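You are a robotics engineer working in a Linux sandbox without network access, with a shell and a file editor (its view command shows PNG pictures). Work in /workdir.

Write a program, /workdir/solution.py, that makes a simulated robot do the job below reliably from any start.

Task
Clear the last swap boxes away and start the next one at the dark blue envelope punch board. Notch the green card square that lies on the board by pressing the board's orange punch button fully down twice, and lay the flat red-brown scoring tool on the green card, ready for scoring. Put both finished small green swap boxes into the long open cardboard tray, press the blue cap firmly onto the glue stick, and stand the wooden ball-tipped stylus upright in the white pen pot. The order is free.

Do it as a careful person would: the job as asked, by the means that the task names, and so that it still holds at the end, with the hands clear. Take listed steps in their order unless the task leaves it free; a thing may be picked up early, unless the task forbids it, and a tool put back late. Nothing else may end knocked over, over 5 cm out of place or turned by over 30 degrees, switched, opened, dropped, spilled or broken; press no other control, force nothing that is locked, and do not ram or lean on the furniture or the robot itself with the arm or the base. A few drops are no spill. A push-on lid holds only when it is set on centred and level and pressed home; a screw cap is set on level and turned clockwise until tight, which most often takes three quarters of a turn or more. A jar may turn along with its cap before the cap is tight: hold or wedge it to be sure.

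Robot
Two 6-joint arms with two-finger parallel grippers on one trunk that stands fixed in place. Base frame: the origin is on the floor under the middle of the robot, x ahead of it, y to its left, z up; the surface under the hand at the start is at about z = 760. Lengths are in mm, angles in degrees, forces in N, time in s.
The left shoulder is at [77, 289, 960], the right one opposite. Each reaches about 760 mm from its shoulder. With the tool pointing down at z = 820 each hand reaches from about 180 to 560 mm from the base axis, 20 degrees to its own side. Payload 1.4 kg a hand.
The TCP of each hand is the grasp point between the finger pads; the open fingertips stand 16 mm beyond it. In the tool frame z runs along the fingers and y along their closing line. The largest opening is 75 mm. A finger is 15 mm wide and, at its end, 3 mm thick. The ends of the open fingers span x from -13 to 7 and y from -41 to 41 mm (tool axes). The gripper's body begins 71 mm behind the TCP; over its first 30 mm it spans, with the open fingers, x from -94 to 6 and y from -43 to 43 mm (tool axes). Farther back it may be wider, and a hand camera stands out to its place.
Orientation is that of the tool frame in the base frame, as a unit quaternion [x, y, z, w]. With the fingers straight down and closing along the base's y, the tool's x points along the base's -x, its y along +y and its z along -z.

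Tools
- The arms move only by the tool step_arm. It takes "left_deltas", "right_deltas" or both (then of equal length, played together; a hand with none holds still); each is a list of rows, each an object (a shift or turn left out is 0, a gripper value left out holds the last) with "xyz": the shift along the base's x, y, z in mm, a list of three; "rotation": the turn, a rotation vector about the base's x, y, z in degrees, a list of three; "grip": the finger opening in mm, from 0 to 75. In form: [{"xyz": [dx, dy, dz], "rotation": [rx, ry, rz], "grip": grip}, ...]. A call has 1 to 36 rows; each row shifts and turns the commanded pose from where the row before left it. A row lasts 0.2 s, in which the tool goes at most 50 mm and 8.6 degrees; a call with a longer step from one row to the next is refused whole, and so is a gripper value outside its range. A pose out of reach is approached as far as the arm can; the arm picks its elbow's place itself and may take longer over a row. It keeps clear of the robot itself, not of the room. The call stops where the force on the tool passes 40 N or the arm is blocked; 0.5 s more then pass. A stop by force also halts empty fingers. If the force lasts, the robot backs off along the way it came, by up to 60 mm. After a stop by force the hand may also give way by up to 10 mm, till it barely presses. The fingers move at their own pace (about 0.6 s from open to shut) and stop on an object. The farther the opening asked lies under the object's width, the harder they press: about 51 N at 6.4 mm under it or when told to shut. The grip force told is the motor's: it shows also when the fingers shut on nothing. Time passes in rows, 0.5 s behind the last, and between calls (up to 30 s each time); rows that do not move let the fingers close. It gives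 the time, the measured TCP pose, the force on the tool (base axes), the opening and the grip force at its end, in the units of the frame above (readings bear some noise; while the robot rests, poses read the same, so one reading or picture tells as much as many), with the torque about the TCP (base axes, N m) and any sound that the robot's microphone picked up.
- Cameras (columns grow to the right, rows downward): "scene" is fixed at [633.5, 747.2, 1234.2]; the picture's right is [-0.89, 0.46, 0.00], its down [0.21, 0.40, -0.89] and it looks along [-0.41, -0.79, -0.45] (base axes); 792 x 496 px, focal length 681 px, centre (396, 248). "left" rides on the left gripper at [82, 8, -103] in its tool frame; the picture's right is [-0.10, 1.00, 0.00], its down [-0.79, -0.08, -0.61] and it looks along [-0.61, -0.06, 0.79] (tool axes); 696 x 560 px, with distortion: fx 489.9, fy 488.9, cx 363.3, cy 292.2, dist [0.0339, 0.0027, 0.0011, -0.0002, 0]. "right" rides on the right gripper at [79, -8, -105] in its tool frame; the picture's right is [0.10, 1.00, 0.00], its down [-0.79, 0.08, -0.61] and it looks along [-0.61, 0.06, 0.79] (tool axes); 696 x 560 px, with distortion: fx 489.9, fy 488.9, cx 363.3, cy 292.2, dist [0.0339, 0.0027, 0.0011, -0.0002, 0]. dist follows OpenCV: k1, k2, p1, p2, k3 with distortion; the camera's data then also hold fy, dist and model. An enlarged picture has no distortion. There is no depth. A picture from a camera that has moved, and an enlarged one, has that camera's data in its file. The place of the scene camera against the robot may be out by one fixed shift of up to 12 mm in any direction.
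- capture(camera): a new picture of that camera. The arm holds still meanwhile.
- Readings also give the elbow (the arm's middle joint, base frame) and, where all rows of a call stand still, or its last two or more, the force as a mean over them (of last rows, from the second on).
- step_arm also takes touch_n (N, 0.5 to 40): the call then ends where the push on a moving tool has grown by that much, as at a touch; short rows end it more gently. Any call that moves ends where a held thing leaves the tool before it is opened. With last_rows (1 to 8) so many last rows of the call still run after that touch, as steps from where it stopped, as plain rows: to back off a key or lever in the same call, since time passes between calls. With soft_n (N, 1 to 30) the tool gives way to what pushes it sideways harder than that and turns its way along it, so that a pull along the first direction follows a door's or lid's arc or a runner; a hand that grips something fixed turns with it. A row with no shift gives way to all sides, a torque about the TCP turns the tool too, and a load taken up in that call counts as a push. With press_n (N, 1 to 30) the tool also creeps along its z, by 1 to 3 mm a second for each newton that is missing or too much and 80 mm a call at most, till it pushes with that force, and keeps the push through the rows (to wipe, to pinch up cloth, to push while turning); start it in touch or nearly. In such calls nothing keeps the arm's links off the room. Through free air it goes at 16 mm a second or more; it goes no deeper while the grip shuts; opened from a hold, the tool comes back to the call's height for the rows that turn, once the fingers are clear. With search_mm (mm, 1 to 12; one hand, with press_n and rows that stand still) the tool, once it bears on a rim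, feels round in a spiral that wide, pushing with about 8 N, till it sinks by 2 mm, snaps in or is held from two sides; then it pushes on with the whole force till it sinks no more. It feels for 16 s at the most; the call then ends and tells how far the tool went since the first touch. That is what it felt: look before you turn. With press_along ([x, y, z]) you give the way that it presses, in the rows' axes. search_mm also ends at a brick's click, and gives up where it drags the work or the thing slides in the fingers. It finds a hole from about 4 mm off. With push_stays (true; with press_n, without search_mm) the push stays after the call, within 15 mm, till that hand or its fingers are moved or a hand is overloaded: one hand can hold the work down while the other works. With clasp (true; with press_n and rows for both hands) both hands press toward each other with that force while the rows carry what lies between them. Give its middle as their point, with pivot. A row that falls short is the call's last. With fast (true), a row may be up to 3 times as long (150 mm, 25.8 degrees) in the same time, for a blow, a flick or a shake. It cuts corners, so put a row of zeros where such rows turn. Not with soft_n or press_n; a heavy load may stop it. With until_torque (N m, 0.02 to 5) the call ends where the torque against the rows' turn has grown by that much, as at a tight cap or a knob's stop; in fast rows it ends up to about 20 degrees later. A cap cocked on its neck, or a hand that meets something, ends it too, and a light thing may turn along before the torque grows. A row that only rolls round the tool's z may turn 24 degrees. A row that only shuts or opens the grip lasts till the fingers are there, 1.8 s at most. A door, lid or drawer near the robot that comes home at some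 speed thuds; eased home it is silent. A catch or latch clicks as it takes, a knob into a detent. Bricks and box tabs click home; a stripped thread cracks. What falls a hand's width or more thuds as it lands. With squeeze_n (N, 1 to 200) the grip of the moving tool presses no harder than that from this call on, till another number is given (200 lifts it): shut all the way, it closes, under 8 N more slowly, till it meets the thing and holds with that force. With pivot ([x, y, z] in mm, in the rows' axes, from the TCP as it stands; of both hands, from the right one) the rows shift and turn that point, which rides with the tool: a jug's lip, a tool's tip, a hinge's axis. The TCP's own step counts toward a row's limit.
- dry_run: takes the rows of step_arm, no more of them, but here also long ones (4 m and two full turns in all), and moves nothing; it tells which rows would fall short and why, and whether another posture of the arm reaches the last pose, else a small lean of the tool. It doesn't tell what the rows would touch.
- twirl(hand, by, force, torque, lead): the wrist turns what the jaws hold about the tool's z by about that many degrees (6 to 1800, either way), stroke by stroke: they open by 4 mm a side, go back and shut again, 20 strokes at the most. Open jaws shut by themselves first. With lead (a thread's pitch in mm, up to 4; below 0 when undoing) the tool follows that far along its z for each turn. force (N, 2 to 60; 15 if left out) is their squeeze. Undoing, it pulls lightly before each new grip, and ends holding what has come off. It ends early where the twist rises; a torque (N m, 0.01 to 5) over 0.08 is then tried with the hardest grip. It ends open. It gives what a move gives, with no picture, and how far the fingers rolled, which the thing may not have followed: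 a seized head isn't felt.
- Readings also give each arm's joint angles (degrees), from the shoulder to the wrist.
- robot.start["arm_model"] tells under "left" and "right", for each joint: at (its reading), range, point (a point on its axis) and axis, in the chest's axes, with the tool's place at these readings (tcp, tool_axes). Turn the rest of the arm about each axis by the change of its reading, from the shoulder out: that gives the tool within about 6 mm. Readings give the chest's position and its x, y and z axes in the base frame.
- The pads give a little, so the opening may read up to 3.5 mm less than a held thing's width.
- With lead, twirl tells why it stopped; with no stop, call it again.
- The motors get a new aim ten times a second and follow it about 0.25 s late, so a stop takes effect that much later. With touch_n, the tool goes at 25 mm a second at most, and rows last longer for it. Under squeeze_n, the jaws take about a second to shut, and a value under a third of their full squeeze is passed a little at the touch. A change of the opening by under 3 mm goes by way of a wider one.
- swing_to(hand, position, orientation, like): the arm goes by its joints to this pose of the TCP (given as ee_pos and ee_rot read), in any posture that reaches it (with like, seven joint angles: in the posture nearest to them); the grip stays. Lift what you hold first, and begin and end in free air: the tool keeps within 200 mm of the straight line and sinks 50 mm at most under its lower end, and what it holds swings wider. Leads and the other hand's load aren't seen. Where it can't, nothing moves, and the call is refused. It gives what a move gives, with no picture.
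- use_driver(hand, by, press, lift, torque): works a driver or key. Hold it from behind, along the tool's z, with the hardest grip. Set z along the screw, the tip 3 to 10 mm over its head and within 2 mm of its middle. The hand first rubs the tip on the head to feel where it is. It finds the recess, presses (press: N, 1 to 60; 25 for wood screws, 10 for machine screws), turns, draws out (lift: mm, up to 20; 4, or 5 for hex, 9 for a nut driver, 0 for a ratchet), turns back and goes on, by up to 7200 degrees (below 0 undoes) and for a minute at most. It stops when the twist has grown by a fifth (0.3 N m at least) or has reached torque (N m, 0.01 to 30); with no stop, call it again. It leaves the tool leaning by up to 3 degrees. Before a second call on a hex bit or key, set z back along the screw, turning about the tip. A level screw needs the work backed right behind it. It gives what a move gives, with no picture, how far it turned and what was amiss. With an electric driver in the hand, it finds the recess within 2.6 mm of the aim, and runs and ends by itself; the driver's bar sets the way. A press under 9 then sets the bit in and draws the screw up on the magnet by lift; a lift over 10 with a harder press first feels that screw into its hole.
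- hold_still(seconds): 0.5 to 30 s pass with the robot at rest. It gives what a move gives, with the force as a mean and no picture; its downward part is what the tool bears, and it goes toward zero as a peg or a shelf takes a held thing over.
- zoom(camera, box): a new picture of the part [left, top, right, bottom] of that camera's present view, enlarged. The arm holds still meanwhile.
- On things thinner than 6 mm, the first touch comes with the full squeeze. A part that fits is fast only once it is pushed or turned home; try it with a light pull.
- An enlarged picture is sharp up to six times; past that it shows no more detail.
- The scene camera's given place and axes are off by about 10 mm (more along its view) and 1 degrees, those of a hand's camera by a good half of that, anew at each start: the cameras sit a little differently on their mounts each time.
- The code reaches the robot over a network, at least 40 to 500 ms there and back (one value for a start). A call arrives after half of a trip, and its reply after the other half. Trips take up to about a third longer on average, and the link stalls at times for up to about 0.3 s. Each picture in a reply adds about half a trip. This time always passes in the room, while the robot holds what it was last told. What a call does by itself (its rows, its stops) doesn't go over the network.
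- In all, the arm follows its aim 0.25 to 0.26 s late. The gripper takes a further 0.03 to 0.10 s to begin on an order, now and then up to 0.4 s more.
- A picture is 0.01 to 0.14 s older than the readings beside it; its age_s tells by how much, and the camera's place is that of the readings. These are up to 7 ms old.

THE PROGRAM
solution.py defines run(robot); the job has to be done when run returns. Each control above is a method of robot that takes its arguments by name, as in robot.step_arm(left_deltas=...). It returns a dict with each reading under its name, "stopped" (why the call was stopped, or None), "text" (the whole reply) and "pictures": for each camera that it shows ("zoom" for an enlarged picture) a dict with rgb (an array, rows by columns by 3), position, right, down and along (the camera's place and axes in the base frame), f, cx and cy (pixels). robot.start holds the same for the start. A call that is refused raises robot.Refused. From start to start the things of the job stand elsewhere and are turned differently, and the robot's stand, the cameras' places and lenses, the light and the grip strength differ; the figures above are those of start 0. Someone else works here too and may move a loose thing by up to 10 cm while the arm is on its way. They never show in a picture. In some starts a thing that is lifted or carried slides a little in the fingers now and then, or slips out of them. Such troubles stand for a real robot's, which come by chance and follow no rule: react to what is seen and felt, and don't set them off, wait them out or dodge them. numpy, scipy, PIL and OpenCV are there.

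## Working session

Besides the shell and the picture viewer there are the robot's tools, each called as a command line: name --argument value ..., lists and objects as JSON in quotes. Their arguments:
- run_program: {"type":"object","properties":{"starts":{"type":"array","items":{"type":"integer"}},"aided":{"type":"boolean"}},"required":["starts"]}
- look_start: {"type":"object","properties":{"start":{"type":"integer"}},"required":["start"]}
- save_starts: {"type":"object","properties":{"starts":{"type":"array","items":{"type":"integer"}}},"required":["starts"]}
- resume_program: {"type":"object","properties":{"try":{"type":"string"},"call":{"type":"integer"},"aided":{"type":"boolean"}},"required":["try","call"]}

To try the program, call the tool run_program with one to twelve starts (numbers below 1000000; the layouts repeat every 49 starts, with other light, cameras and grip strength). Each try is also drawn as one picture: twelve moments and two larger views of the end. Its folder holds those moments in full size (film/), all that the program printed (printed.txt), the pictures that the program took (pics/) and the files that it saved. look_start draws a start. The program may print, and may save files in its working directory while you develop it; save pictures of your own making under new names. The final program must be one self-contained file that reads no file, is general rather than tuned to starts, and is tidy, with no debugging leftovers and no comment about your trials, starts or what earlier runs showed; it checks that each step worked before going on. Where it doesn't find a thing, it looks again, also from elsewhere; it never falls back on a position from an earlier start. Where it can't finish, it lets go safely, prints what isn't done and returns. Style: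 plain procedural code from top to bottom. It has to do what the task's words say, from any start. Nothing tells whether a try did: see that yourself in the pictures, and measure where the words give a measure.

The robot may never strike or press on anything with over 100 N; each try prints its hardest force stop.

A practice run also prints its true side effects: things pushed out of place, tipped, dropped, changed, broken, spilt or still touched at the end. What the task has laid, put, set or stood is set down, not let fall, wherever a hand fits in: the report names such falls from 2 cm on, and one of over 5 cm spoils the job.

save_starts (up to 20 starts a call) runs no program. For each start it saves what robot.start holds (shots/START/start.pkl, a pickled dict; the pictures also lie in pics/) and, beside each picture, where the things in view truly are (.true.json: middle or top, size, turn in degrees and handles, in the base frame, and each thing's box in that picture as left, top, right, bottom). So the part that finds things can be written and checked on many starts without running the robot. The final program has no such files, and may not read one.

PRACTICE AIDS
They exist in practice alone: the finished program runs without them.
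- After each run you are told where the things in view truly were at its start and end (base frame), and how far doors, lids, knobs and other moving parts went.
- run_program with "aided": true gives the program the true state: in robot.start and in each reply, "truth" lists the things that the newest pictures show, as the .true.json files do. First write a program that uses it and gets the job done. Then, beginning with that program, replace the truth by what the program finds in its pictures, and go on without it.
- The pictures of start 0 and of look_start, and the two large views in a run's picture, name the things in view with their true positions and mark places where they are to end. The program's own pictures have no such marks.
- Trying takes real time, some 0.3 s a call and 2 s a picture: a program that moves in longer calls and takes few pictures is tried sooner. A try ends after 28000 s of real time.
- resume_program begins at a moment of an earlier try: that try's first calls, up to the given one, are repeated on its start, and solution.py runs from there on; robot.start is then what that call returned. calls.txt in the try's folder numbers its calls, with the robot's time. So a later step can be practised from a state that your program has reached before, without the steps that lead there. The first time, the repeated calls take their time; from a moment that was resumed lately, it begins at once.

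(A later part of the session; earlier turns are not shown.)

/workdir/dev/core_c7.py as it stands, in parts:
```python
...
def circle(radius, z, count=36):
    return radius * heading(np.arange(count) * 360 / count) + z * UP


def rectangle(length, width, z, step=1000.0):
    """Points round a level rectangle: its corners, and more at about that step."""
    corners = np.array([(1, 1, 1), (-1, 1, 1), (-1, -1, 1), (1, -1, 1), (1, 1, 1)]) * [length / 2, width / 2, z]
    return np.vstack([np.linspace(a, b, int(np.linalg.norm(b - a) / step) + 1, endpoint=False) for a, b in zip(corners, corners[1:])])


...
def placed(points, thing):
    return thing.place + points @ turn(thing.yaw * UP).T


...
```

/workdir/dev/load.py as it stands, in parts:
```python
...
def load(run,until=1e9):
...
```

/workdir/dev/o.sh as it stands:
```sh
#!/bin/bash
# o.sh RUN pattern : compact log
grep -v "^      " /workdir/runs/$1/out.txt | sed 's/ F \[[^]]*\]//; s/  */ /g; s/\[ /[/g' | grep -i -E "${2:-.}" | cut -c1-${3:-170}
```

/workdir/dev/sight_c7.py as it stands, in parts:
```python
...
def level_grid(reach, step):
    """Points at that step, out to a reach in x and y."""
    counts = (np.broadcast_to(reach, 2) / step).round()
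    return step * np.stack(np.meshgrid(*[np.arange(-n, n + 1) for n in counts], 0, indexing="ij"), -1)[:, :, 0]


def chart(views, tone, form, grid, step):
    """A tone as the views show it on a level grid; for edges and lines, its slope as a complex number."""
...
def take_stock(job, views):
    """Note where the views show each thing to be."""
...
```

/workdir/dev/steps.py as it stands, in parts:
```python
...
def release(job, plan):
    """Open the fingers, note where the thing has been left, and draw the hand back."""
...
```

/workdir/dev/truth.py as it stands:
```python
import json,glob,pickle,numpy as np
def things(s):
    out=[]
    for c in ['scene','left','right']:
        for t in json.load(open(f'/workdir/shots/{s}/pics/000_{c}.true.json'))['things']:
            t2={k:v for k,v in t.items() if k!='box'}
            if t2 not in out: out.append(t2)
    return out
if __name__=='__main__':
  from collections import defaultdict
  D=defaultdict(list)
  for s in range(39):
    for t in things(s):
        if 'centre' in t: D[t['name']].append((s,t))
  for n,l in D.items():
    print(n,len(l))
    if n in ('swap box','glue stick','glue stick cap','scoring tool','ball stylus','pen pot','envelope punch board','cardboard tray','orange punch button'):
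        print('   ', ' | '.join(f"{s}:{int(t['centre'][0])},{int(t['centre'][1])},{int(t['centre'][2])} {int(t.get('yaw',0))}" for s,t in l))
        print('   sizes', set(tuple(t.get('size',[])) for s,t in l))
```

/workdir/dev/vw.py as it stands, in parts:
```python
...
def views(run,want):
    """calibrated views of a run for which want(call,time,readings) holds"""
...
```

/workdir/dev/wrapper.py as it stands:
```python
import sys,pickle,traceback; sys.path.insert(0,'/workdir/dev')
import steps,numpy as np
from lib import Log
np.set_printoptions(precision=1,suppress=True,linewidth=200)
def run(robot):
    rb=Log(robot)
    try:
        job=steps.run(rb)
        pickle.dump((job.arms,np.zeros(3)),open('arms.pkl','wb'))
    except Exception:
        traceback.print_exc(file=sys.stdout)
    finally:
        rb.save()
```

```bash
cd /workdir; cat > solution.py <<'E'
import pickle,numpy as np
def sc(rows,f): return [{k:(np.array(v)*f).tolist() for k,v in r.items()} for r in rows if r]
def run(robot):
    L=pickle.load(open('/workdir/dev/replay.pkl','rb'))
    pre,more=L[0][1]['left_deltas'],L[1][1]['left_deltas']
    rows=sc(more,0.3)+sc(more,0.3)+sc(more,0.15)+sc(more,0.1)+[{}]*8+sc(more,-0.85)[::-1]+sc(pre,-1)[::-1]+[{}]*3
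    r=robot.step_arm(left_deltas=rows); print(r['stopped'],r['left_ee_pos'],r['left_wrist_force'],r['text'].partition('heard')[2])
E
```

```text
(no output)
```

resume_program --try "036_start3" --call 69

```text
start 3: the program ran to its end; ended at 168 s after 1 calls; force stops 0; side effects: punch button is still touched; picture: runs/041_start3/film.png
truly, at the start (base frame, mm): orange punch button middle [399.0, 50.0, 787.0], slid to -0.0 (shut 0.0, open 8.0); swap box middle [549.0, 215.0, 773.0], turned -90.0 degrees; cardboard tray top [354.0, 415.0, 764.0], turned -91.0 degrees; swap box middle [549.0, 125.0, 773.0], turned -90.0 degrees; glue stick middle [549.0, 15.0, 804.0], turned -90.0 degrees; scoring tool middle [218.0, -155.0, 763.0], turned 96.0 degrees; card square middle [335.0, 50.0, 768.0]; ball stylus middle [323.0, -248.0, 764.0], turned 175.0 degrees; pen pot top [416.0, -164.0, 764.0], turned 112.0 degrees; envelope punch board middle [341.0, 49.0, 771.0], turned -90.0 degrees; pen pot middle [416.0, -164.0, 809.0], turned 112.0 degrees; cardboard tray middle [354.0, 415.0, 774.0], turned -91.0 degrees; card square middle [554.0, 386.0, 763.0]; glue stick cap middle [550.0, -70.0, 778.0], turned -90.0 degrees; craft mat middle [631.0, 365.0, 761.0], turned -86.0 degrees; grid paper pad middle [649.0, 35.0, 762.0], turned -86.0 degrees
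truly, at the end (base frame, mm): orange punch button middle [400.0, 50.0, 786.0], slid to 0.2 (shut 0.0, open 8.0); swap box middle [549.0, 215.0, 773.0], turned -90.0 degrees; cardboard tray top [354.0, 415.0, 764.0], turned -91.0 degrees; swap box middle [549.0, 125.0, 773.0], turned -90.0 degrees; glue stick middle [549.0, 15.0, 804.0], turned -90.0 degrees; scoring tool middle [218.0, -155.0, 763.0], turned 96.0 degrees; card square middle [335.0, 50.0, 768.0]; ball stylus middle [323.0, -248.0, 764.0], turned 175.0 degrees; pen pot top [416.0, -164.0, 764.0], turned 112.0 degrees; envelope punch board middle [341.0, 49.0, 771.0], turned -90.0 degrees; glue stick cap middle [550.0, -70.0, 778.0], turned -90.0 degrees; pen pot middle [416.0, -164.0, 809.0], turned 112.0 degrees; grid paper pad middle [649.0, 35.0, 762.0], turned -86.0 degrees; circle punch lever middle [547.0, -276.0, 802.0], turned to -0.0 degrees (shut 0.0, open 7.0); cardboard tray middle [354.0, 415.0, 774.0], turned -91.0 degrees; circle punch middle [553.0, -275.0, 775.0], turned -86.0 degrees
truly, parts that move: orange punch button slides from 0 (shut) to 8 (open) mm: -0 at the start, -0 to 1 on the way, 0.2 at the end; circle punch lever turns from 0 (shut) to 7 (open) degrees: -0 at the start, -0 to -0 on the way, -0 at the end
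None [391.7, 56.0, 806.7] [-3.8, 3.3, 4.5]
```

```bash
cd /workdir; cat > solution.py <<'E'
import pickle,numpy as np
def sc(rows,f): return [{k:(np.array(v)*f).tolist() for k,v in r.items()} for r in rows if r]
def run(robot):
    L=pickle.load(open('/workdir/dev/replay.pkl','rb'))
    pre,more=L[0][1]['left_deltas'],L[1][1]['left_deltas']
    for f in (0.3,0.3,0.15,0.1,0.1,0.1,0.1,0.1):
        r=robot.step_arm(left_deltas=sc(more,f)+[{}]*3); print((r['stopped'] or '')[:60],r['left_ee_pos'],r['left_wrist_force'],r['text'].partition('heard')[2][:8])
        if r['stopped'] or 'heard' in r['text']: break
E
```

```text
(no output)
```

resume_program --try "036_start3" --call 69

```text
start 3: the program ran to its end; ended at 169 s after 4 calls; force stops 0; side effects: punch button is still touched; picture: runs/042_start3/film.png
truly, at the start (base frame, mm): orange punch button middle [399.0, 50.0, 787.0], slid to -0.0 (shut 0.0, open 8.0); swap box middle [549.0, 215.0, 773.0], turned -90.0 degrees; cardboard tray top [354.0, 415.0, 764.0], turned -91.0 degrees; swap box middle [549.0, 125.0, 773.0], turned -90.0 degrees; glue stick middle [549.0, 15.0, 804.0], turned -90.0 degrees; scoring tool middle [218.0, -155.0, 763.0], turned 96.0 degrees; card square middle [335.0, 50.0, 768.0]; ball stylus middle [323.0, -248.0, 764.0], turned 175.0 degrees; pen pot top [416.0, -164.0, 764.0], turned 112.0 degrees; envelope punch board middle [341.0, 49.0, 771.0], turned -90.0 degrees; pen pot middle [416.0, -164.0, 809.0], turned 112.0 degrees; cardboard tray middle [354.0, 415.0, 774.0], turned -91.0 degrees; card square middle [554.0, 386.0, 763.0]; glue stick cap middle [550.0, -70.0, 778.0], turned -90.0 degrees; craft mat middle [631.0, 365.0, 761.0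], turned -86.0 degrees; grid paper pad middle [649.0, 35.0, 762.0], turned -86.0 degrees
truly, at the end (base frame, mm): orange punch button middle [400.0, 50.0, 779.0], slid to 8.0 (shut 0.0, open 8.0); swap box middle [549.0, 215.0, 773.0], turned -90.0 degrees; cardboard tray top [354.0, 415.0, 764.0], turned -91.0 degrees; swap box middle [549.0, 125.0, 773.0], turned -90.0 degrees; glue stick middle [549.0, 15.0, 804.0], turned -90.0 degrees; scoring tool middle [218.0, -155.0, 763.0], turned 96.0 degrees; card square middle [335.0, 50.0, 768.0]; ball stylus middle [323.0, -248.0, 764.0], turned 175.0 degrees; pen pot top [416.0, -164.0, 764.0], turned 112.0 degrees; envelope punch board middle [341.0, 49.0, 771.0], turned -90.0 degrees; glue stick cap middle [550.0, -70.0, 778.0], turned -90.0 degrees; pen pot middle [416.0, -164.0, 809.0], turned 112.0 degrees; grid paper pad middle [649.0, 35.0, 762.0], turned -86.0 degrees; circle punch lever middle [547.0, -276.0, 802.0], turned to -0.0 degrees (shut 0.0, open 7.0); cardboard tray middle [354.0, 415.0, 774.0], turned -91.0 degrees; circle punch middle [553.0, -275.0, 775.0], turned -86.0 degrees
truly, parts that move: orange punch button slides from 0 (shut) to 8 (open) mm: -0 at the start, -0 to 8 on the way, 8 at the end; circle punch lever turns from 0 (shut) to 7 (open) degrees: -0 at the start, -0 to -0 on the way, -0 at the end
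 [392.4, 58.1, 803.4] [-8.0, 5.0, 28.5] 
 [390.8, 59.1, 799.1] [-9.2, 8.1, 31.1] 
 [390.8, 59.2, 798.7] [-7.5, 5.9, 32.3] 
 [390.7, 58.7, 793.1] [-5.8, 4.6, 29.8] : click
```

```bash
cd /workdir; cp dev/wrapper.py solution.py
```

```text
(no output)
```

run_program --starts '[12,26,28,35,54,27]'

```text
start 12: the program ran to its end; ended at 530 s after 258 calls; force stops 0; side effects: none; picture: runs/043_start12/film.png
truly, at the start (base frame, mm): orange punch button middle [399.0, 50.0, 787.0], slid to -0.0 (shut 0.0, open 8.0); swap box middle [549.0, 215.0, 773.0], turned -90.0 degrees; cardboard tray top [307.0, 309.0, 764.0], turned 141.0 degrees; swap box middle [549.0, 125.0, 773.0], turned -90.0 degrees; glue stick middle [549.0, 15.0, 804.0], turned -90.0 degrees; scoring tool middle [248.0, -163.0, 763.0], turned 127.0 degrees; card square middle [335.0, 50.0, 768.0]; ball stylus middle [335.0, -303.0, 764.0], turned 19.0 degrees; pen pot top [440.0, -145.0, 764.0], turned -90.0 degrees; envelope punch board middle [341.0, 49.0, 771.0], turned -90.0 degrees; pen pot middle [440.0, -145.0, 809.0], turned -90.0 degrees; cardboard tray middle [307.0, 309.0, 774.0], turned 141.0 degrees; glue stick cap middle [550.0, -70.0, 778.0], turned -90.0 degrees; circle punch lever middle [547.0, -276.0, 802.0], turned to -0.0 degrees (shut 0.0, open 7.0); circle punch middle [553.0, -275.0, 775.0], turned -86.0 degrees; heart punch lever middle [554.0, -385.0, 803.0], turned to -0.0 degrees (shut 0.0, open 7.0)
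truly, at the end (base frame, mm): orange punch button middle [400.0, 50.0, 787.0], slid to -0.0 (shut 0.0, open 8.0); swap box middle [341.0, 279.0, 773.0], turned -98.0 degrees; cardboard tray top [307.0, 309.0, 764.0], turned 141.0 degrees; swap box middle [269.0, 334.0, 773.0], turned -139.0 degrees; glue stick middle [550.0, 15.0, 804.0], turned -90.0 degrees; scoring tool middle [332.0, 50.0, 771.0], turned -121.0 degrees; card square middle [335.0, 50.0, 768.0]; ball stylus middle [463.0, -135.0, 817.0], turned 16.0 degrees; pen pot top [442.0, -145.0, 764.0], turned -90.0 degrees; cardboard tray middle [307.0, 309.0, 774.0], turned 141.0 degrees; kitchen scale tare button middle [518.0, 629.0, 779.0], slid to -0.0 (shut 0.0, open 2.0); flower embosser lever middle [563.0, -501.0, 808.0], turned to -0.0 degrees (shut 0.0, open 7.0); chipboard tag middle [525.0, -630.0, 761.0], turned -87.0 degrees; flower embosser middle [563.0, -501.0, 775.0], turned -88.0 degrees
truly, parts that move: orange punch button slides from 0 (shut) to 8 (open) mm: -0 at the start, -0 to 8 on the way, -0 at the end; circle punch lever turns from 0 (shut) to 7 (open) degrees: -0 at the start, -0 to -0 on the way, -0 at the end; heart punch lever turns from 0 (shut) to 7 (open) degrees: -0 at the start, -0 to -0 on the way, -0 at the end; flower embosser lever turns from 0 (shut) to 7 (open) degrees: -0 at the start, -0 to -0 on the way, -0 at the end; kitchen scale tare button slides from 0 (shut) to 2 (open) mm: -0 at the start, -0 to -0 on the way, -0 at the end; green ink pad lid turns from 0 (shut) to 180 (open) degrees: -0 at the start, -0 to -0 on the way, -0 at the end
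cal [335.4  45.2   0.1 103.9] 0.6174377920805421 [9, 9]
cal [335.4  45.2   0.1 103.9] 0.6243425202668151 [9, 9]

start 26: the program ran to its end; ended at 661 s after 355 calls; force stops 1, the hardest at 40 N; side effects: none; picture: runs/043_start26/film.png
truly, at the start (base frame, mm): orange punch button middle [449.0, 100.0, 787.0], slid to -0.0 (shut 0.0, open 8.0); swap box middle [599.0, 265.0, 773.0], turned -90.0 degrees; cardboard tray top [381.0, 368.0, 764.0], turned -96.0 degrees; swap box middle [599.0, 175.0, 773.0], turned -90.0 degrees; glue stick middle [599.0, 65.0, 804.0], turned -90.0 degrees; scoring tool middle [277.0, -107.0, 763.0], turned 96.0 degrees; card square middle [385.0, 100.0, 768.0]; ball stylus middle [427.0, -294.0, 764.0], turned 42.0 degrees; pen pot top [480.0, -152.0, 764.0], turned 160.0 degrees; envelope punch board middle [391.0, 99.0, 771.0], turned -90.0 degrees; pen pot middle [480.0, -152.0, 809.0], turned 160.0 degrees; cardboard tray middle [381.0, 368.0, 774.0], turned -96.0 degrees; glue stick cap middle [600.0, -20.0, 778.0], turned -90.0 degrees; circle punch lever middle [597.0, -226.0, 802.0], turned to -0.0 degrees (shut 0.0, open 7.0); circle punch middle [603.0, -225.0, 775.0], turned -86.0 degrees; card square middle [604.0, 436.0, 763.0]
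truly, at the end (base frame, mm): orange punch button middle [450.0, 100.0, 787.0], slid to -0.0 (shut 0.0, open 8.0); swap box middle [393.0, 324.0, 773.0], turned -45.0 degrees; cardboard tray top [381.0, 368.0, 764.0], turned -96.0 degrees; swap box middle [390.0, 412.0, 773.0], turned -56.0 degrees; glue stick middle [599.0, 65.0, 804.0], turned -90.0 degrees; scoring tool middle [383.0, 102.0, 771.0], turned 116.0 degrees; card square middle [385.0, 100.0, 768.0]; ball stylus middle [508.0, -144.0, 817.0], turned -167.0 degrees; pen pot top [483.0, -151.0, 764.0], turned 160.0 degrees; cardboard tray middle [381.0, 368.0, 774.0], turned -96.0 degrees
truly, parts that move: orange punch button slides from 0 (shut) to 8 (open) mm: -0 at the start, -0 to 8 on the way, -0 at the end; circle punch lever turns from 0 (shut) to 7 (open) degrees: -0 at the start, -0 to -0 on the way, -0 at the end; heart punch lever turns from 0 (shut) to 7 (open) degrees: -0 at the start, -0 to -0 on the way, -0 at the end; flower embosser lever turns from 0 (shut) to 7 (open) degrees: -0 at the start, -0 to -0 on the way, -0 at the end; kitchen scale tare button slides from 0 (shut) to 2 (open) mm: -0 at the start, -0 to -0 on the way, -0 at the end
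cal [384.1 102.    0.  104.2] 0.7655017880683801 [9, 9]
cal [384.1 102.    0.1 104.2] 0.7635586936805615 [9, 9]

start 28: the program ran to its end; ended at 493 s after 278 calls; force stops 0; side effects: none; picture: runs/043_start28/film.png
truly, at the start (base frame, mm): orange punch button middle [399.0, 50.0, 787.0], slid to -0.0 (shut 0.0, open 8.0); swap box middle [549.0, 215.0, 773.0], turned -90.0 degrees; swap box middle [549.0, 125.0, 773.0], turned -90.0 degrees; glue stick middle [549.0, 15.0, 804.0], turned -90.0 degrees; scoring tool middle [261.0, -217.0, 763.0], turned 98.0 degrees; card square middle [335.0, 50.0, 768.0]; ball stylus middle [381.0, -272.0, 764.0], turned -43.0 degrees; pen pot top [339.0, -178.0, 764.0], turned -180.0 degrees; pen pot middle [339.0, -178.0, 809.0], turned -180.0 degrees; envelope punch board middle [341.0, 49.0, 771.0], turned -90.0 degrees; glue stick cap middle [550.0, -70.0, 778.0], turned -90.0 degrees; circle punch lever middle [547.0, -276.0, 802.0], turned to -0.0 degrees (shut 0.0, open 7.0); cardboard tray middle [304.0, 402.0, 774.0], turned -20.0 degrees; circle punch middle [553.0, -275.0, 775.0], turned -86.0 degrees; heart punch lever middle [554.0, -385.0, 803.0], turned to -0.0 degrees (shut 0.0, open 7.0); card square middle [554.0, 386.0, 763.0]
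truly, at the end (base frame, mm): orange punch button middle [400.0, 50.0, 787.0], slid to -0.0 (shut 0.0, open 8.0); swap box middle [348.0, 385.0, 773.0], turned -160.0 degrees; swap box middle [266.0, 420.0, 773.0], turned -101.0 degrees; glue stick middle [550.0, 15.0, 804.0], turned -90.0 degrees; scoring tool middle [331.0, 52.0, 771.0], turned -73.0 degrees; card square middle [335.0, 50.0, 768.0]; ball stylus middle [358.0, -161.0, 817.0], turned 38.0 degrees; pen pot top [341.0, -178.0, 764.0], turned 180.0 degrees; cardboard tray middle [304.0, 402.0, 774.0], turned -20.0 degrees; kitchen scale tare button middle [518.0, 629.0, 779.0], slid to -0.0 (shut 0.0, open 2.0); pen pot middle [341.0, -178.0, 809.0], turned 180.0 degrees; flower embosser lever middle [563.0, -501.0, 808.0], turned to -0.0 degrees (shut 0.0, open 7.0); chipboard tag middle [525.0, -630.0, 761.0], turned -87.0 degrees; heart punch lever middle [554.0, -385.0, 803.0], turned to -0.0 degrees (shut 0.0, open 7.0); flower embosser middle [563.0, -501.0, 775.0], turned -88.0 degrees
truly, parts that move: orange punch button slides from 0 (shut) to 8 (open) mm: -0 at the start, -0 to 8 on the way, -0 at the end; circle punch lever turns from 0 (shut) to 7 (open) degrees: -0 at the start, -0 to -0 on the way, -0 at the end; heart punch lever turns from 0 (shut) to 7 (open) degrees: -0 at the start, -0 to -0 on the way, -0 at the end; flower embosser lever turns from 0 (shut) to 7 (open) degrees: -0 at the start, -0 to -0 on the way, -0 at the end; kitchen scale tare button slides from 0 (shut) to 2 (open) mm: -0 at the start, -0 to -0 on the way, -0 at the end; green ink pad lid turns from 0 (shut) to 180 (open) degrees: -0 at the start, -0 to -0 on the way, -0 at the end
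cal [337.1  49.5  -0.  104. ] 0.605014920389529 [9, 9]
cal [337.1  49.6  -0.  104. ] 0.6042025744606812 [9, 9]

start 35: the program ran to its end; ended at 570 s after 320 calls; force stops 0; side effects: none; picture: runs/043_start35/film.png
truly, at the start (base frame, mm): orange punch button middle [399.0, 100.0, 787.0], slid to -0.0 (shut 0.0, open 8.0); swap box middle [549.0, 265.0, 773.0], turned -90.0 degrees; cardboard tray top [305.0, 348.0, 764.0], turned 24.0 degrees; swap box middle [549.0, 175.0, 773.0], turned -90.0 degrees; glue stick middle [549.0, 65.0, 804.0], turned -90.0 degrees; scoring tool middle [268.0, -178.0, 763.0], turned -149.0 degrees; card square middle [335.0, 100.0, 768.0]; ball stylus middle [358.0, -288.0, 764.0], turned 12.0 degrees; pen pot top [409.0, -105.0, 764.0], turned -94.0 degrees; pen pot middle [409.0, -105.0, 809.0], turned -94.0 degrees; envelope punch board middle [341.0, 99.0, 771.0], turned -90.0 degrees; cardboard tray middle [305.0, 348.0, 774.0], turned 24.0 degrees; circle punch lever middle [547.0, -226.0, 802.0], turned to -0.0 degrees (shut 0.0, open 7.0); glue stick cap middle [550.0, -20.0, 778.0], turned -90.0 degrees; circle punch middle [553.0, -225.0, 775.0], turned -86.0 degrees; heart punch lever middle [554.0, -335.0, 803.0], turned to -0.0 degrees (shut 0.0, open 7.0)
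truly, at the end (base frame, mm): orange punch button middle [400.0, 100.0, 787.0], slid to -0.0 (shut 0.0, open 8.0); swap box middle [263.0, 328.0, 773.0], turned -174.0 degrees; cardboard tray top [305.0, 348.0, 764.0], turned 24.0 degrees; swap box middle [344.0, 364.0, 773.0], turned -76.0 degrees; glue stick middle [550.0, 65.0, 804.0], turned -90.0 degrees; scoring tool middle [328.0, 98.0, 771.0], turned -72.0 degrees; card square middle [335.0, 100.0, 768.0]; ball stylus middle [424.0, -131.0, 818.0], turned 121.0 degrees; pen pot top [410.0, -108.0, 764.0], turned -95.0 degrees; cardboard tray middle [305.0, 348.0, 774.0], turned 24.0 degrees; chipboard tag middle [525.0, -580.0, 761.0], turned -87.0 degrees; kitchen scale tare button middle [518.0, 679.0, 779.0], slid to -0.0 (shut 0.0, open 2.0); flower embosser lever middle [563.0, -451.0, 808.0], turned to -0.0 degrees (shut 0.0, open 7.0); card square middle [554.0, 436.0, 763.0]
truly, parts that move: orange punch button slides from 0 (shut) to 8 (open) mm: -0 at the start, -0 to 8 on the way, -0 at the end; circle punch lever turns from 0 (shut) to 7 (open) degrees: -0 at the start, -0 to -0 on the way, -0 at the end; heart punch lever turns from 0 (shut) to 7 (open) degrees: -0 at the start, -0 to -0 on the way, -0 at the end; flower embosser lever turns from 0 (shut) to 7 (open) degrees: -0 at the start, -0 to -0 on the way, -0 at the end; kitchen scale tare button slides from 0 (shut) to 2 (open) mm: -0 at the start, -0 to -0 on the way, -0 at the end
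cal [335.6 100.   -0.1 104. ] 0.7073518060659666 [9, 9]
cal [335.6  99.9  -0.1 104. ] 0.7055107373785193 [9, 9]
move thing: the fingers missed the tool

start 54: the program ran to its end; ended at 480 s after 296 calls; force stops 1, the hardest at 40 N; side effects: none; picture: runs/043_start54/film.png
truly, at the start (base frame, mm): orange punch button middle [449.0, 100.0, 787.0], slid to -0.0 (shut 0.0, open 8.0); swap box middle [599.0, 265.0, 773.0], turned -90.0 degrees; cardboard tray top [398.0, 390.0, 764.0], turned -128.0 degrees; swap box middle [599.0, 175.0, 773.0], turned -90.0 degrees; glue stick middle [599.0, 65.0, 804.0], turned -90.0 degrees; scoring tool middle [283.0, -154.0, 763.0], turned -135.0 degrees; card square middle [385.0, 100.0, 768.0]; ball stylus middle [391.0, -316.0, 764.0], turned 144.0 degrees; pen pot top [490.0, -95.0, 764.0], turned -90.0 degrees; cardboard tray middle [398.0, 390.0, 774.0], turned -128.0 degrees; envelope punch board middle [391.0, 99.0, 771.0], turned -90.0 degrees; pen pot middle [490.0, -95.0, 809.0], turned -90.0 degrees; card square middle [604.0, 436.0, 763.0]; glue stick cap middle [600.0, -20.0, 778.0], turned -90.0 degrees; craft mat middle [681.0, 415.0, 761.0], turned -86.0 degrees; circle punch lever middle [597.0, -226.0, 802.0], turned to -0.0 degrees (shut 0.0, open 7.0)
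truly, at the end (base frame, mm): orange punch button middle [450.0, 100.0, 787.0], slid to -0.0 (shut 0.0, open 8.0); swap box middle [374.0, 353.0, 773.0], turned -67.0 degrees; cardboard tray top [398.0, 390.0, 764.0], turned -128.0 degrees; swap box middle [428.0, 424.0, 773.0], turned -78.0 degrees; glue stick middle [600.0, 64.0, 804.0], turned -90.0 degrees; scoring tool middle [381.0, 99.0, 771.0], turned 117.0 degrees; card square middle [385.0, 100.0, 768.0]; ball stylus middle [512.0, -84.0, 817.0], turned -149.0 degrees; pen pot top [491.0, -95.0, 764.0], turned -90.0 degrees; cardboard tray middle [398.0, 390.0, 774.0], turned -128.0 degrees
truly, parts that move: orange punch button slides from 0 (shut) to 8 (open) mm: -0 at the start, -0 to 8 on the way, -0 at the end; circle punch lever turns from 0 (shut) to 7 (open) degrees: -0 at the start, -0 to -0 on the way, -0 at the end; heart punch lever turns from 0 (shut) to 7 (open) degrees: -0 at the start, -0 to -0 on the way, -0 at the end; flower embosser lever turns from 0 (shut) to 7 (open) degrees: -0 at the start, -0 to -0 on the way, -0 at the end; kitchen scale tare button slides from 0 (shut) to 2 (open) mm: -0 at the start, -0 to -0 on the way, -0 at the end
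cal [386.6  96.9   0.1 104.2] 0.6205918158265449 [9, 9]
cal [386.7  96.9   0.1 104.2] 0.6150500422275047 [9, 9]

start 27: the program ran to its end; ended at 691 s after 395 calls; force stops 0; side effects: none; picture: runs/043_start27/film.png
truly, at the start (base frame, mm): orange punch button middle [449.0, 0.0, 787.0], slid to -0.0 (shut 0.0, open 8.0); swap box middle [599.0, 165.0, 773.0], turned -90.0 degrees; cardboard tray top [337.0, 250.0, 764.0], turned -154.0 degrees; swap box middle [599.0, 75.0, 773.0], turned -90.0 degrees; glue stick middle [599.0, -35.0, 804.0], turned -90.0 degrees; scoring tool middle [376.0, -238.0, 763.0], turned -55.0 degrees; card square middle [385.0, 0.0, 768.0]; ball stylus middle [418.0, -322.0, 764.0], turned 171.0 degrees; pen pot top [483.0, -243.0, 764.0], turned 179.0 degrees; pen pot middle [483.0, -243.0, 809.0], turned 179.0 degrees; envelope punch board middle [391.0, -1.0, 771.0], turned -90.0 degrees; cardboard tray middle [337.0, 250.0, 774.0], turned -154.0 degrees; circle punch lever middle [597.0, -326.0, 802.0], turned to -0.0 degrees (shut 0.0, open 7.0); glue stick cap middle [600.0, -120.0, 778.0], turned -90.0 degrees; circle punch middle [604.0, -325.0, 775.0], turned -86.0 degrees; heart punch lever middle [604.0, -434.0, 803.0], turned to -0.0 degrees (shut 0.0, open 7.0)
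truly, at the end (base frame, mm): orange punch button middle [450.0, 0.0, 787.0], slid to -0.0 (shut 0.0, open 8.0); swap box middle [379.0, 273.0, 773.0], turned -104.0 degrees; cardboard tray top [337.0, 250.0, 764.0], turned -154.0 degrees; swap box middle [299.0, 233.0, 773.0], turned 166.0 degrees; glue stick middle [600.0, -35.0, 804.0], turned -90.0 degrees; scoring tool middle [382.0, -2.0, 771.0], turned -79.0 degrees; card square middle [385.0, 0.0, 768.0]; ball stylus middle [504.0, -242.0, 816.0], turned 175.0 degrees; pen pot top [484.0, -244.0, 764.0], turned 179.0 degrees; cardboard tray middle [337.0, 250.0, 774.0], turned -154.0 degrees; pen pot middle [484.0, -244.0, 809.0], turned 179.0 degrees
truly, parts that move: orange punch button slides from 0 (shut) to 8 (open) mm: -0 at the start, -0 to 8 on the way, -0 at the end; circle punch lever turns from 0 (shut) to 7 (open) degrees: -0 at the start, -0 to 4.5 on the way, -0 at the end; heart punch lever turns from 0 (shut) to 7 (open) degrees: -0 at the start, -0 to -0 on the way, -0 at the end; flower embosser lever turns from 0 (shut) to 7 (open) degrees: -0 at the start, -0 to -0 on the way, -0 at the end; kitchen scale tare button slides from 0 (shut) to 2 (open) mm: -0 at the start, -0 to -0 on the way, -0 at the end
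cal [385.8  -0.3   0.  104.2] 0.5543483757262555 [7, 9]
cal [386.5  -0.7   0.1 104.2] 0.8164852390525685 [9, 9]
move thing: the fingers met something on their way down to the stylus
move thing: the fingers met something on their way down to the stylus
move thing: the fingers met something on their way down to the stylus
move thing: the fingers met something on their way down to the stylus
move thing: the fingers met something on their way down to the stylus
move thing: the fingers met something on their way down to the stylus
```

```bash
cd /workdir; dev/o.sh 043_start27 "stylus|trouble|down|survey" 150 | head -40; grep -A11 survey runs/043_start27/out.txt | grep -E "stylus" | cut -c1-100; echo; dev/o.sh 043_start35 "tool|trouble" 150;  echo; dev/o.sh 043_start26 "sighted|trouble|survey" 90 | grep -E "NO|TROUBLE|survey"
```

```text
116 l survey 
222 l down 0.34797172162154766 [0. 7.4 19.6 270. 32. 0. 0. 70. 0. ] [373.9 274.5 783.9] o 52.9 
269 l down 5.637679243251455 [0. 6.9 18.7 270. 36. 0. 0. 70. 0. ] [301.8 239.2 788.3] o 52.8 
363 r sighted stylus NO [462.6 -338.1 834.9] o 36.9 
366 r sighted stylus [422.5 -323. 760. ] [-0.5 -0.5 0. ] 0 0.86 [368. -324.6 987.5] o 75.2 
379 r at stylus 10.155885162699633 [456.2 -334.6 788.3] o 37.1 
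379 r TROUBLE move_thing ['stylus'] the fingers met something on their way down to the stylus [456.2 -334.6 788.3] o 37.1 
384 r sighted stylus NO [464.9 -336.1 838.9] o 37.1 
388 r sighted stylus [422.5 -323. 760. ] [0. 0. 0.] 0 0.85 [369.6 -324.8 991. ] o 74.8 
402 r at stylus 5.540792384275505 [455.5 -334.5 783.7] o 36.9 
402 r TROUBLE move_thing ['stylus'] the fingers met something on their way down to the stylus [455.5 -334.5 783.7] o 36.9 
407 r sighted stylus NO [465.3 -336.2 839.8] o 36.9 
410 r sighted stylus [422.5 -323. 760. ] [0. 0. 0.] 0 0.86 [369.9 -324.4 990. ] o 75.2 
423 r at stylus 8.452250433607787 [456.5 -334.9 786.6] o 37.1 
423 r TROUBLE move_thing ['stylus'] the fingers met something on their way down to the stylus [456.5 -334.9 786.6] o 37.1 
429 r sighted stylus NO [466.3 -336.3 837.6] o 37.0 
432 r sighted stylus [422.5 -323.5 760. ] [0. -0.5 0. ] 0 0.86 [371.2 -324.4 989.7] o 74.7 
446 r at stylus 8.66722293638054 [455.8 -335.9 786.8] o 36.6 
446 r TROUBLE move_thing ['stylus'] the fingers met something on their way down to the stylus [455.8 -335.9 786.8] o 36.6 
452 r sighted stylus NO [467. -337.8 841.9] o 36.7 
455 r sighted stylus [422.5 -323. 760. ] [0. 0.5 0. ] 0 0.86 [370.6 -324.6 992.1] o 74.7 
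468 r at stylus 7.5597130036442195 [455.5 -334.9 785.7] o 36.3 
468 r TROUBLE move_thing ['stylus'] the fingers met something on their way down to the stylus [455.5 -334.9 785.7] o 36.3 
506 r down -0.6741419222372542 [-3.5 0. 17. 180. 0. 0. 0. 34. 0. ] [381.7 2.7 787.5] o 16.5 
546 l survey 
567 r sighted stylus NO [468. -338.6 840.3] o 37.0 
570 r sighted stylus [423. -323. 760.] [0. 0.5 0. ] 0 0.86 [371.1 -328. 989.3] o 75.1 
583 r at stylus 7.382523255707952 [456.4 -334.9 785.5] o 37.2 
583 r TROUBLE move_thing ['stylus'] the fingers met something on their way down to the stylus [456.4 -334.9 785.5] o 37.2 
588 r sighted stylus NO [468.9 -337.7 841.2] o 36.9 
591 r sighted stylus [422. -322.5 760. ] [-1. 0.5 0. ] 0 0.85 [372.3 -325.8 991.1] o 75.1 
605 r at stylus 3.254364814727751 [455.1 -334.8 781.4] o 36.9 heard: click
612 r shut stylus [-34.3 0. 18.1 180. -12. 0. -7. 37. -0. ] [459.6 -335.1 780.3] o 5.9 
628 r down -2.0966999936356387 [-39.9 0. 18.5 180. -12. 0. 0. 23. 0. ] [502.9 -241.7 856.8] o 6.5 
635 r sighted stylus [488. -243. 760.] [0. 0. 0.] 0 0.29 [398.4 -261.7 1043.9] o 74.8 
687 r survey 
      stylus [ 423.  -322.5  760. ] 171 0.82 86 [ 311.2  372.9 1002.4] F [4.  0.6 2.2] o 74.9 
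      stylus [ 423.  -323.5  760. ] 171 0.85 89 [ 313.9  374.  1001.1] F [3.1 0.1 0.7] o 75.1 
567 r sighted stylus NO [ 468.  -338.6  840.3] F [-6.7  0.5 -0.4] o 37.0 
      stylus [ 487.5 -244.5  760. ] 0 0.37 91 [ 437.6 -252.9 1006.5] F [-3.2 -0.1 -1.8] o 74.8 

452 r sighted tool [272. -178. 760.] [3.5 2.5 0. ] 1 0.92 [265.2 -184.9 838.1] o 38.6 
465 r at tool 0.24475304594341196 [273.8 -177.2 777.6] o 34.2 
468 r shut tool [-1.9 -0. 17.4 180. 5. 0. 0. 34. -0. ] [273.9 -177.5 778.3] o 0.0 
468 r TROUBLE move_thing ['tool'] the fingers missed the tool [273.9 -177.5 778.3] o 0.0 
472 r sighted tool [297. -260.5 760. ] [25. -82.5 0. ] -6 0.67 [268.7 -180.3 838.9] o 34.3 
475 r sighted tool [294. -262.5 760. ] [-3. -2. 0.] 0 0.91 [284.9 -268.1 995.8] o 74.9 
479 r sighted tool [297. -261.5 760. ] [3. 1. 0.] 0 0.90 [290.5 -264.8 839.2] o 33.6 
489 r at tool 0.8879536411353683 [299.3 -260.3 778.3] o 33.6 
492 r shut tool [-1.9 -0. 17.4 180. 5. 0. 0. 34. -0. ] [299.7 -260.9 778.8] o 16.4 
512 r sighted tool [328.9 99.6 768. ] [0. 1. -1.5] -0 0.88 [281.4 18.9 987.8] o 74.7 

107 l survey 
187 l sighted tray NO [371.1 342. 1013.7] o 53.0 
193 l sighted tray NO [372.2 399.5 1009. ] o 53.0 
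227 r survey 
280 l survey 
474 r survey 
497 r sighted stylus NO [403. -318.1 837.9] o 22.6 
511 r sighted stylus NO [437.7 -375.5 839.9] o 22.9 
644 r survey 
```

```bash
cd /workdir; python3 - <<'E'
import sys; sys.path.insert(0,'dev')
from truth import things
for t in things(27):
    if 'punch' in t['name'] and 'envelope' not in t['name'] and 'button' not in t['name'] and 'centre' in t or 'emboss' in t['name']: print({k:v for k,v in t.items() if k not in ('handles','picture_box','box')})
E
dev/o.sh 043_start26 "." 100 | sed -n '12,30p'; grep -A10 survey runs/043_start26/out.txt | grep tray
```

```text
{'name': 'circle punch lever', 'centre': [597.0, -326.0, 802.0], 'moves': 'turns', 'axis': [0.07, -1.0, 0.0], 'pivot': [646.0, -322.0, 786.0], 'now': -0.0, 'shut_open': [0.0, 7.0]}
{'name': 'circle punch', 'centre': [604.0, -325.0, 775.0], 'size': [50.0, 107.0, 31.0], 'yaw': -86.0, 'tilt': 0, 'foot_top_z': [760.0, 791.0]}
{'name': 'heart punch lever', 'centre': [604.0, -434.0, 803.0], 'moves': 'turns', 'axis': [-0.09, -1.0, 0.0], 'pivot': [651.0, -439.0, 786.0], 'now': -0.0, 'shut_open': [0.0, 7.0]}
164 l sighted first box [598.5 178. 764. ] [0.5 0.5 0. ] 0 0.63 [567.9 176.8 845.8] o 69.6 
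174 l at first box 0.47853134272327225 [593.6 178.3 786.3] o 69.6 
177 l shut first box [0. 5.5 21.8 270. 24. 0. 0. 70. -0. ] [592. 177.7 782.9] o 53.0 
182 l sighted tray [394. 370. 760.] [12. -1. 0.] 0 0.49 [344.8 364.6 1012.9] o 53.0 
187 l sighted tray NO [371.1 342. 1013.7] o 53.0 
193 l sighted tray NO [372.2 399.5 1009. ] o 53.0 
227 r survey 
280 l survey 
310 l down 0.6108680993570488 [0. 6.3 19. 270. 24. 0. 0. 70. 0. ] [382.4 410.5 783.6] o 53.0 
311 l eased [383. 410.6 784.4] o 53.0 
316 l sighted first box [389.8 415.8 764. ] [1.5 1.5 -1.4] -1 0.65 [342. 401.5 993.6] o 75.0 
321 l sighted second box [598.5 268.5 764. ] [-1. 1. 0.] 4 0.65 [574.1 268. 845.6] o 69.5 
332 l at second box -0.47619641078267705 [593.9 267.5 785.2] o 69.5 
335 l shut second box [0. 5. 21.7 270. 20. 0. 0. 70. -0. ] [592.5 268. 782. ] o 52.9 
340 l sighted tray [394.5 370.5 760. ] [11.5 1.5 0. ] 1 0.48 [347.6 363.6 1011.3] o 52.9 
352 l down 0.33625341596518865 [0. 5.7 18.2 270. 20. 0. 0. 70. 0. ] [388.6 321.5 782.5] o 52.9 
353 l eased [389. 321.7 783.2] o 52.9 
359 l sighted second box [393.1 327.3 764. ] [0. 1.5 -1. ] 1 0.62 [345.9 326.3 995.5] o 75.1 
364 l sighted cap [597. -16. 764.] [-3. 1.5 0. ] 0 0.64 [560.5 4.3 852.2] o 42.0 
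      tray [382. 371. 760.] 84 0.75 
      tray [383. 369. 760.] 84 0.57 
      tray [383.  371.5 760. ] 85 0.72 
      tray [383.  371.5 760. ] 85 0.74 
```

```bash
cd /workdir; ulimit -v 3000000; cat dev/vw.py | head -30; cat dev/pics.py; timeout 100 python3 dev/pics.py 043_start26 183 200 a.png 0.6
```

```text
import sys; sys.path.insert(0,'/workdir/dev')
from steps import *
import pickle
np.set_printoptions(precision=2,suppress=True,linewidth=200)
def views(run,want):
    """calibrated views of a run for which want(call,time,readings) holds"""
    run='/workdir/runs/'+run; L=pickle.load(open(run+'/log.pkl','rb')); st=L[0][2]; A=pickle.load(open(run+'/arms.pkl','rb'))[0]; V=[]; last=st
    for a in A.values(): a.slack=np.zeros(6); a.load=EMPTY
    for i,(n,k,r) in enumerate(L):
        if 'time' in r:
            for h in HANDS: A[h].slack=np.clip(A[h].slack+read_joints(r,h)-read_joints(last,h),-BACKLASH,BACKLASH)
            last=r
        if i and r['pictures'] and k['camera'] in HANDS and want(i,last['time'],last):
            v=make_view(list(r['pictures'].values())[0],A[k['camera']],last); v.call=i; v.time=last['time']; v.zoom=n=='zoom'; V.append(v)
    return V
def traits(views,look,thing,step=1.0):
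    out=[]; rim=int(look.radius/step)+3; grid=thing.place+level_grid(rim*step,step)
    for tone,form,probes in look.traits:
        sh=(probes[:,:3]@turn(thing.yaw*UP).T/step).round().astype(int); C={z:chart(views,tone,form,grid+z*UP,step) for z in set(probes[:,2])}
        out.append(np.mean([(C[p[2]][rim+s[0],rim+s[1]]*np.exp(-1j*form*np.radians(p[3]+thing.yaw))).real for p,s in zip(probes,sh)]))
    return np.array(out)
"""pics.py RUN t0 t1 out [scale]: montage of the pictures taken between two robot times"""
import sys,pickle,numpy as np,cv2
L=pickle.load(open(f'/workdir/runs/{sys.argv[1]}/log.pkl','rb')); a,b=map(float,sys.argv[2:4]); t=0; ims=[]; sc=float(sys.argv[5]) if len(sys.argv)>5 else 0.8
for i,(n,k,r) in enumerate(L):
    t=r.get('time',t)
    if a<=t<=b and i:
        for c,p in r['pictures'].items():
            im=cv2.resize(np.ascontiguousarray(p['rgb']),(int(696*sc),int(560*sc)),interpolation=cv2.INTER_AREA); cv2.putText(im,'%d t%.0f %s'%(i,t,c),(5,20),0,0.6,(255,255,0),2); ims.append(im)
cols=min(len(ims),3 if sc>0.6 else 4); ims+=[0*ims[0]]*(-len(ims)%cols)
cv2.imwrite('/workdir/view/'+sys.argv[4],np.vstack([np.hstack(ims[i:i+cols]) for i in range(0,len(ims),cols)])[...,::-1]); print(len(ims))
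3
```

```bash
cd /workdir; ulimit -v 3000000; timeout 100 python3 dev/pics.py 043_start26 178 194 a.png 0.62; ls shots/27/pics; python3 - <<'E'
import json,glob
for f in glob.glob('shots/27/pics/*.true.json'):
    for t in json.load(open(f)):
        if 'circle' in t['name']: print(f[-22:],t)
E
```

```text
3
000_left.json
000_left.png
000_left.true.json
000_right.json
000_right.png
000_right.true.json
000_scene.json
000_scene.png
000_scene.true.jsonTraceback (most recent call last):
  File "<stdin>", line 4, in <module>
TypeError: string indices must be integers, not 'str'
```

View /workdir/view/a.png

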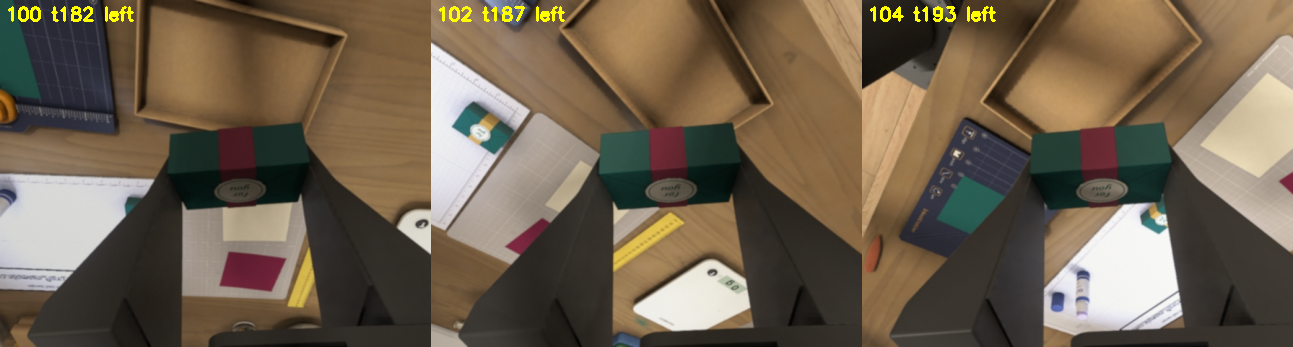

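```bash
cd /workdir; for r in runs/033* runs/036* runs/043*; do echo -n "${r#runs/}: "; grep -E "sighted (tray|pot|card|stick)" $r/out.txt | sed -E 's/  */ /g; s/\[ /[/g; s/^[0-9]+ . sighted //; s/ F .*//; s/\[[^]]*\]$//' | sed -E 's/^([a-z]+) \[[^]]*\] /\1 /' | tr '\n' '|' | sed 's/ 0\. *\]/]/g; s/\. / /g; s/  */ /g'; echo; done
```

```text
033_start1: tray [0 -0.5] 0 0.50 |tray [0 0.] 0 0.47 |stick [0 1.] 0 0.43 |pot [1 0.] 0 0.32 |card [0.5 -0.5] 0 0.55 |
033_start2: tray [1 0.5] 0 0.75 |tray [-3 2.5] -0 0.72 |stick [0.5 0.] 0 0.48 |card [0.5 0.] -1 0.77 |card [0 0.] 0 0.43 |pot [-1.5 -2.] 0 0.31 |
033_start31: tray [1 -0.5] 0 0.44 |tray [-0.5 -0.5] -0 0.42 |stick NO |stick [17 73.] 0 0.38 |stick [-17 -72.] 0 0.49 |pot [0.5 0.5] 0 0.25 |card [0.5 0.5] -1 0.42 |
033_start38: tray [-0.5 0.5] -1 0.57 |tray [3.5 2.] -2 0.50 |stick [1.5 0.] 0 0.47 |card [0 -1.] -1 0.64 |pot [-1 0.5] 0 0.29 |card [0 2.] 2 0.53 |
036_start3: tray [-1.5 0.5] 0 0.57 |tray [4 -1.] -0 0.59 |stick [0 0.5] 0 0.55 |stick [-1.5 0.5] 0 0.68 |pot [1.5 1.] 0 0.34 |card [0.5 0.] 0 0.45 |
036_start5: tray [3 -0.5] 0 0.43 |tray [-1.5 1.5] -0 0.45 |stick [-0.5 1.5] 0 0.56 |stick [0 -3.5] 0 0.66 |pot [0 0.] 0 0.20 |card [1 0.] 0 0.39 |
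036_start51: tray [-8 3.5] 0 0.62 |tray [7.5 -2.5] -0 0.62 |stick [0.5 0.5] 0 0.43 |stick [-3.5 0.] 0 0.65 |card [0.5 -0.5] -1 0.81 |pot [-2.5 -1.5] 0 0.31 |card [1 -1.] -1 0.38 |
036_start80: tray [0 -0.5] 0 0.45 |tray [-0.5 0.] 0 0.41 |stick [0 -0.5] 0 0.43 |stick [-1.5 3.] 0 0.61 |card [0 0.] -2 0.67 |pot [0.5 1.] 0 0.28 |card [-0.5 -1.] 0 0.40 |
043_start12: tray [1.5 -1.] 0 0.49 |tray [-1 0.5] 0 0.44 |stick [1.5 0.] 0 0.44 |stick [-1.5 0.] 0 0.66 |pot [1 1.] 0 0.29 |card [1 -0.5] 0 0.44 |
043_start26: tray [12 -1.] 0 0.49 |tray NO |tray NO |tray [11.5 1.5] 1 0.48 |stick [-0.5 0.] 0 0.54 |stick [-1.5 -2.] 0 0.63 |pot [1.5 0.] 0 0.37 |card [2.5 1.] -2 0.36 |
043_start27: tray [1 -0.5] 0 0.41 |tray [0 -0.5] 0 0.42 |stick [-1.5 0.5] 0 0.57 |stick [-2.5 -0.5] 0 0.67 |card [0 0.5] -1 0.37 |pot [1.5 1.] 0 0.29 |
043_start28: tray [0 1.] 0 0.46 |tray [3.5 2.5] -1 0.45 |stick [0.5 -1.5] 0 0.51 |stick [0 3.] 0 0.65 |pot [1.5 0.] 0 0.36 |card [-1.5 2.] -1 0.34 |
043_start35: tray [1.5 1.] 0 0.45 |tray [-1 -1.] 0 0.44 |stick [0.5 0.5] 0 0.42 |stick [-2 -1.5] 0 0.55 |card [0.5 -0.5] 0 0.84 |pot [-0.5 0.] 0 0.33 |card [-1.5 0.] -2 0.33 |
043_start54: tray [2.5 0.] 0 0.38 |tray [0 0.] 0 0.38 |stick [0 1.] 0 0.57 |stick [0.5 -2.5] 0 0.63 |pot [1 0.5] 0 0.24 |card [1 0.] 0 0.41 |
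```

```bash
cd /workdir; ulimit -v 3000000; cat > dev/t_clut.py <<'E'
from vw import *
from truth import things
run,s=sys.argv[1],int(sys.argv[1].split('start')[1])%49
t1=[float(l.split()[0]) for l in open(f'/workdir/runs/{run}/out.txt') if 'survey' in l][0]
V=views(run,lambda i,t,r:t<=t1+1)[-10:]
job=SimpleNamespace(held=None); take_stock(job,V)
ims=[]
for z in (15,42,62):
    g=level_grid((130,200),1.0)+[520,-330,TABLE+z]
    im=np.dstack([chart(V,c,PATCH,g,1) for c in 'RGB']) if TONES.update({c:(lambda v,k=k:v.rgb[...,k]) for k,c in enumerate('RGB')}) is None else 0
    im=np.ascontiguousarray(im.clip(0,255).astype(np.uint8))
    for x,y,r,top in job.clutter: cv2.circle(im,(int(y+530),int(x-390)),1,(0,255,255),-1)
    for t in things(s):
        if t['name'] in('circle punch','heart punch') and 'centre' in t:
            P=placed(rectangle(t['size'][0],t['size'][1],0),SimpleNamespace(place=np.array(t['centre']),yaw=t['yaw']))
            cv2.polylines(im,[np.c_[P[:,1]+530,P[:,0]-390].astype(np.int32)],True,(0,0,255),1)
    ims.append(im)
cv2.imwrite('/workdir/view/a.png',np.hstack(ims)[...,::-1])
E
cd dev; timeout 200 python3 t_clut.py 043_start27
```

```text
(no output)
```

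View /workdir/view/a.png

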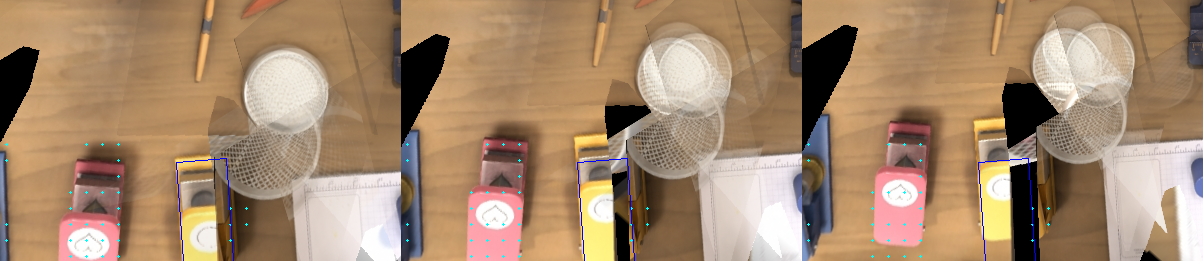

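```bash
cd /workdir; ulimit -v 3000000; cat > dev/mkclut.py <<'E'
from vw import *
import glob
for run in sorted(glob.glob('/workdir/runs/03[36]*')+glob.glob('/workdir/runs/043*')):
    run=run.split('/')[-1]
    t1=[float(l.split()[0]) for l in open(f'/workdir/runs/{run}/out.txt') if 'survey' in l][0]
    V=views(run,lambda i,t,r:t1-50<t<=t1+1)[-10:]
    job=SimpleNamespace(held=None); take_stock(job,V)
    for v in V: del v.light,v.red,v.blue
    pickle.dump((V,job.things),open(f'/workdir/dev/sv/{run}.pkl','wb'))
E
mkdir -p dev/sv; cd dev; timeout 560 python3 mkclut.py; ls sv | wc -l; df -h /workdir | tail -1
```

```text
14
/dev/vda        252G  9.7G   72G  12% /
```

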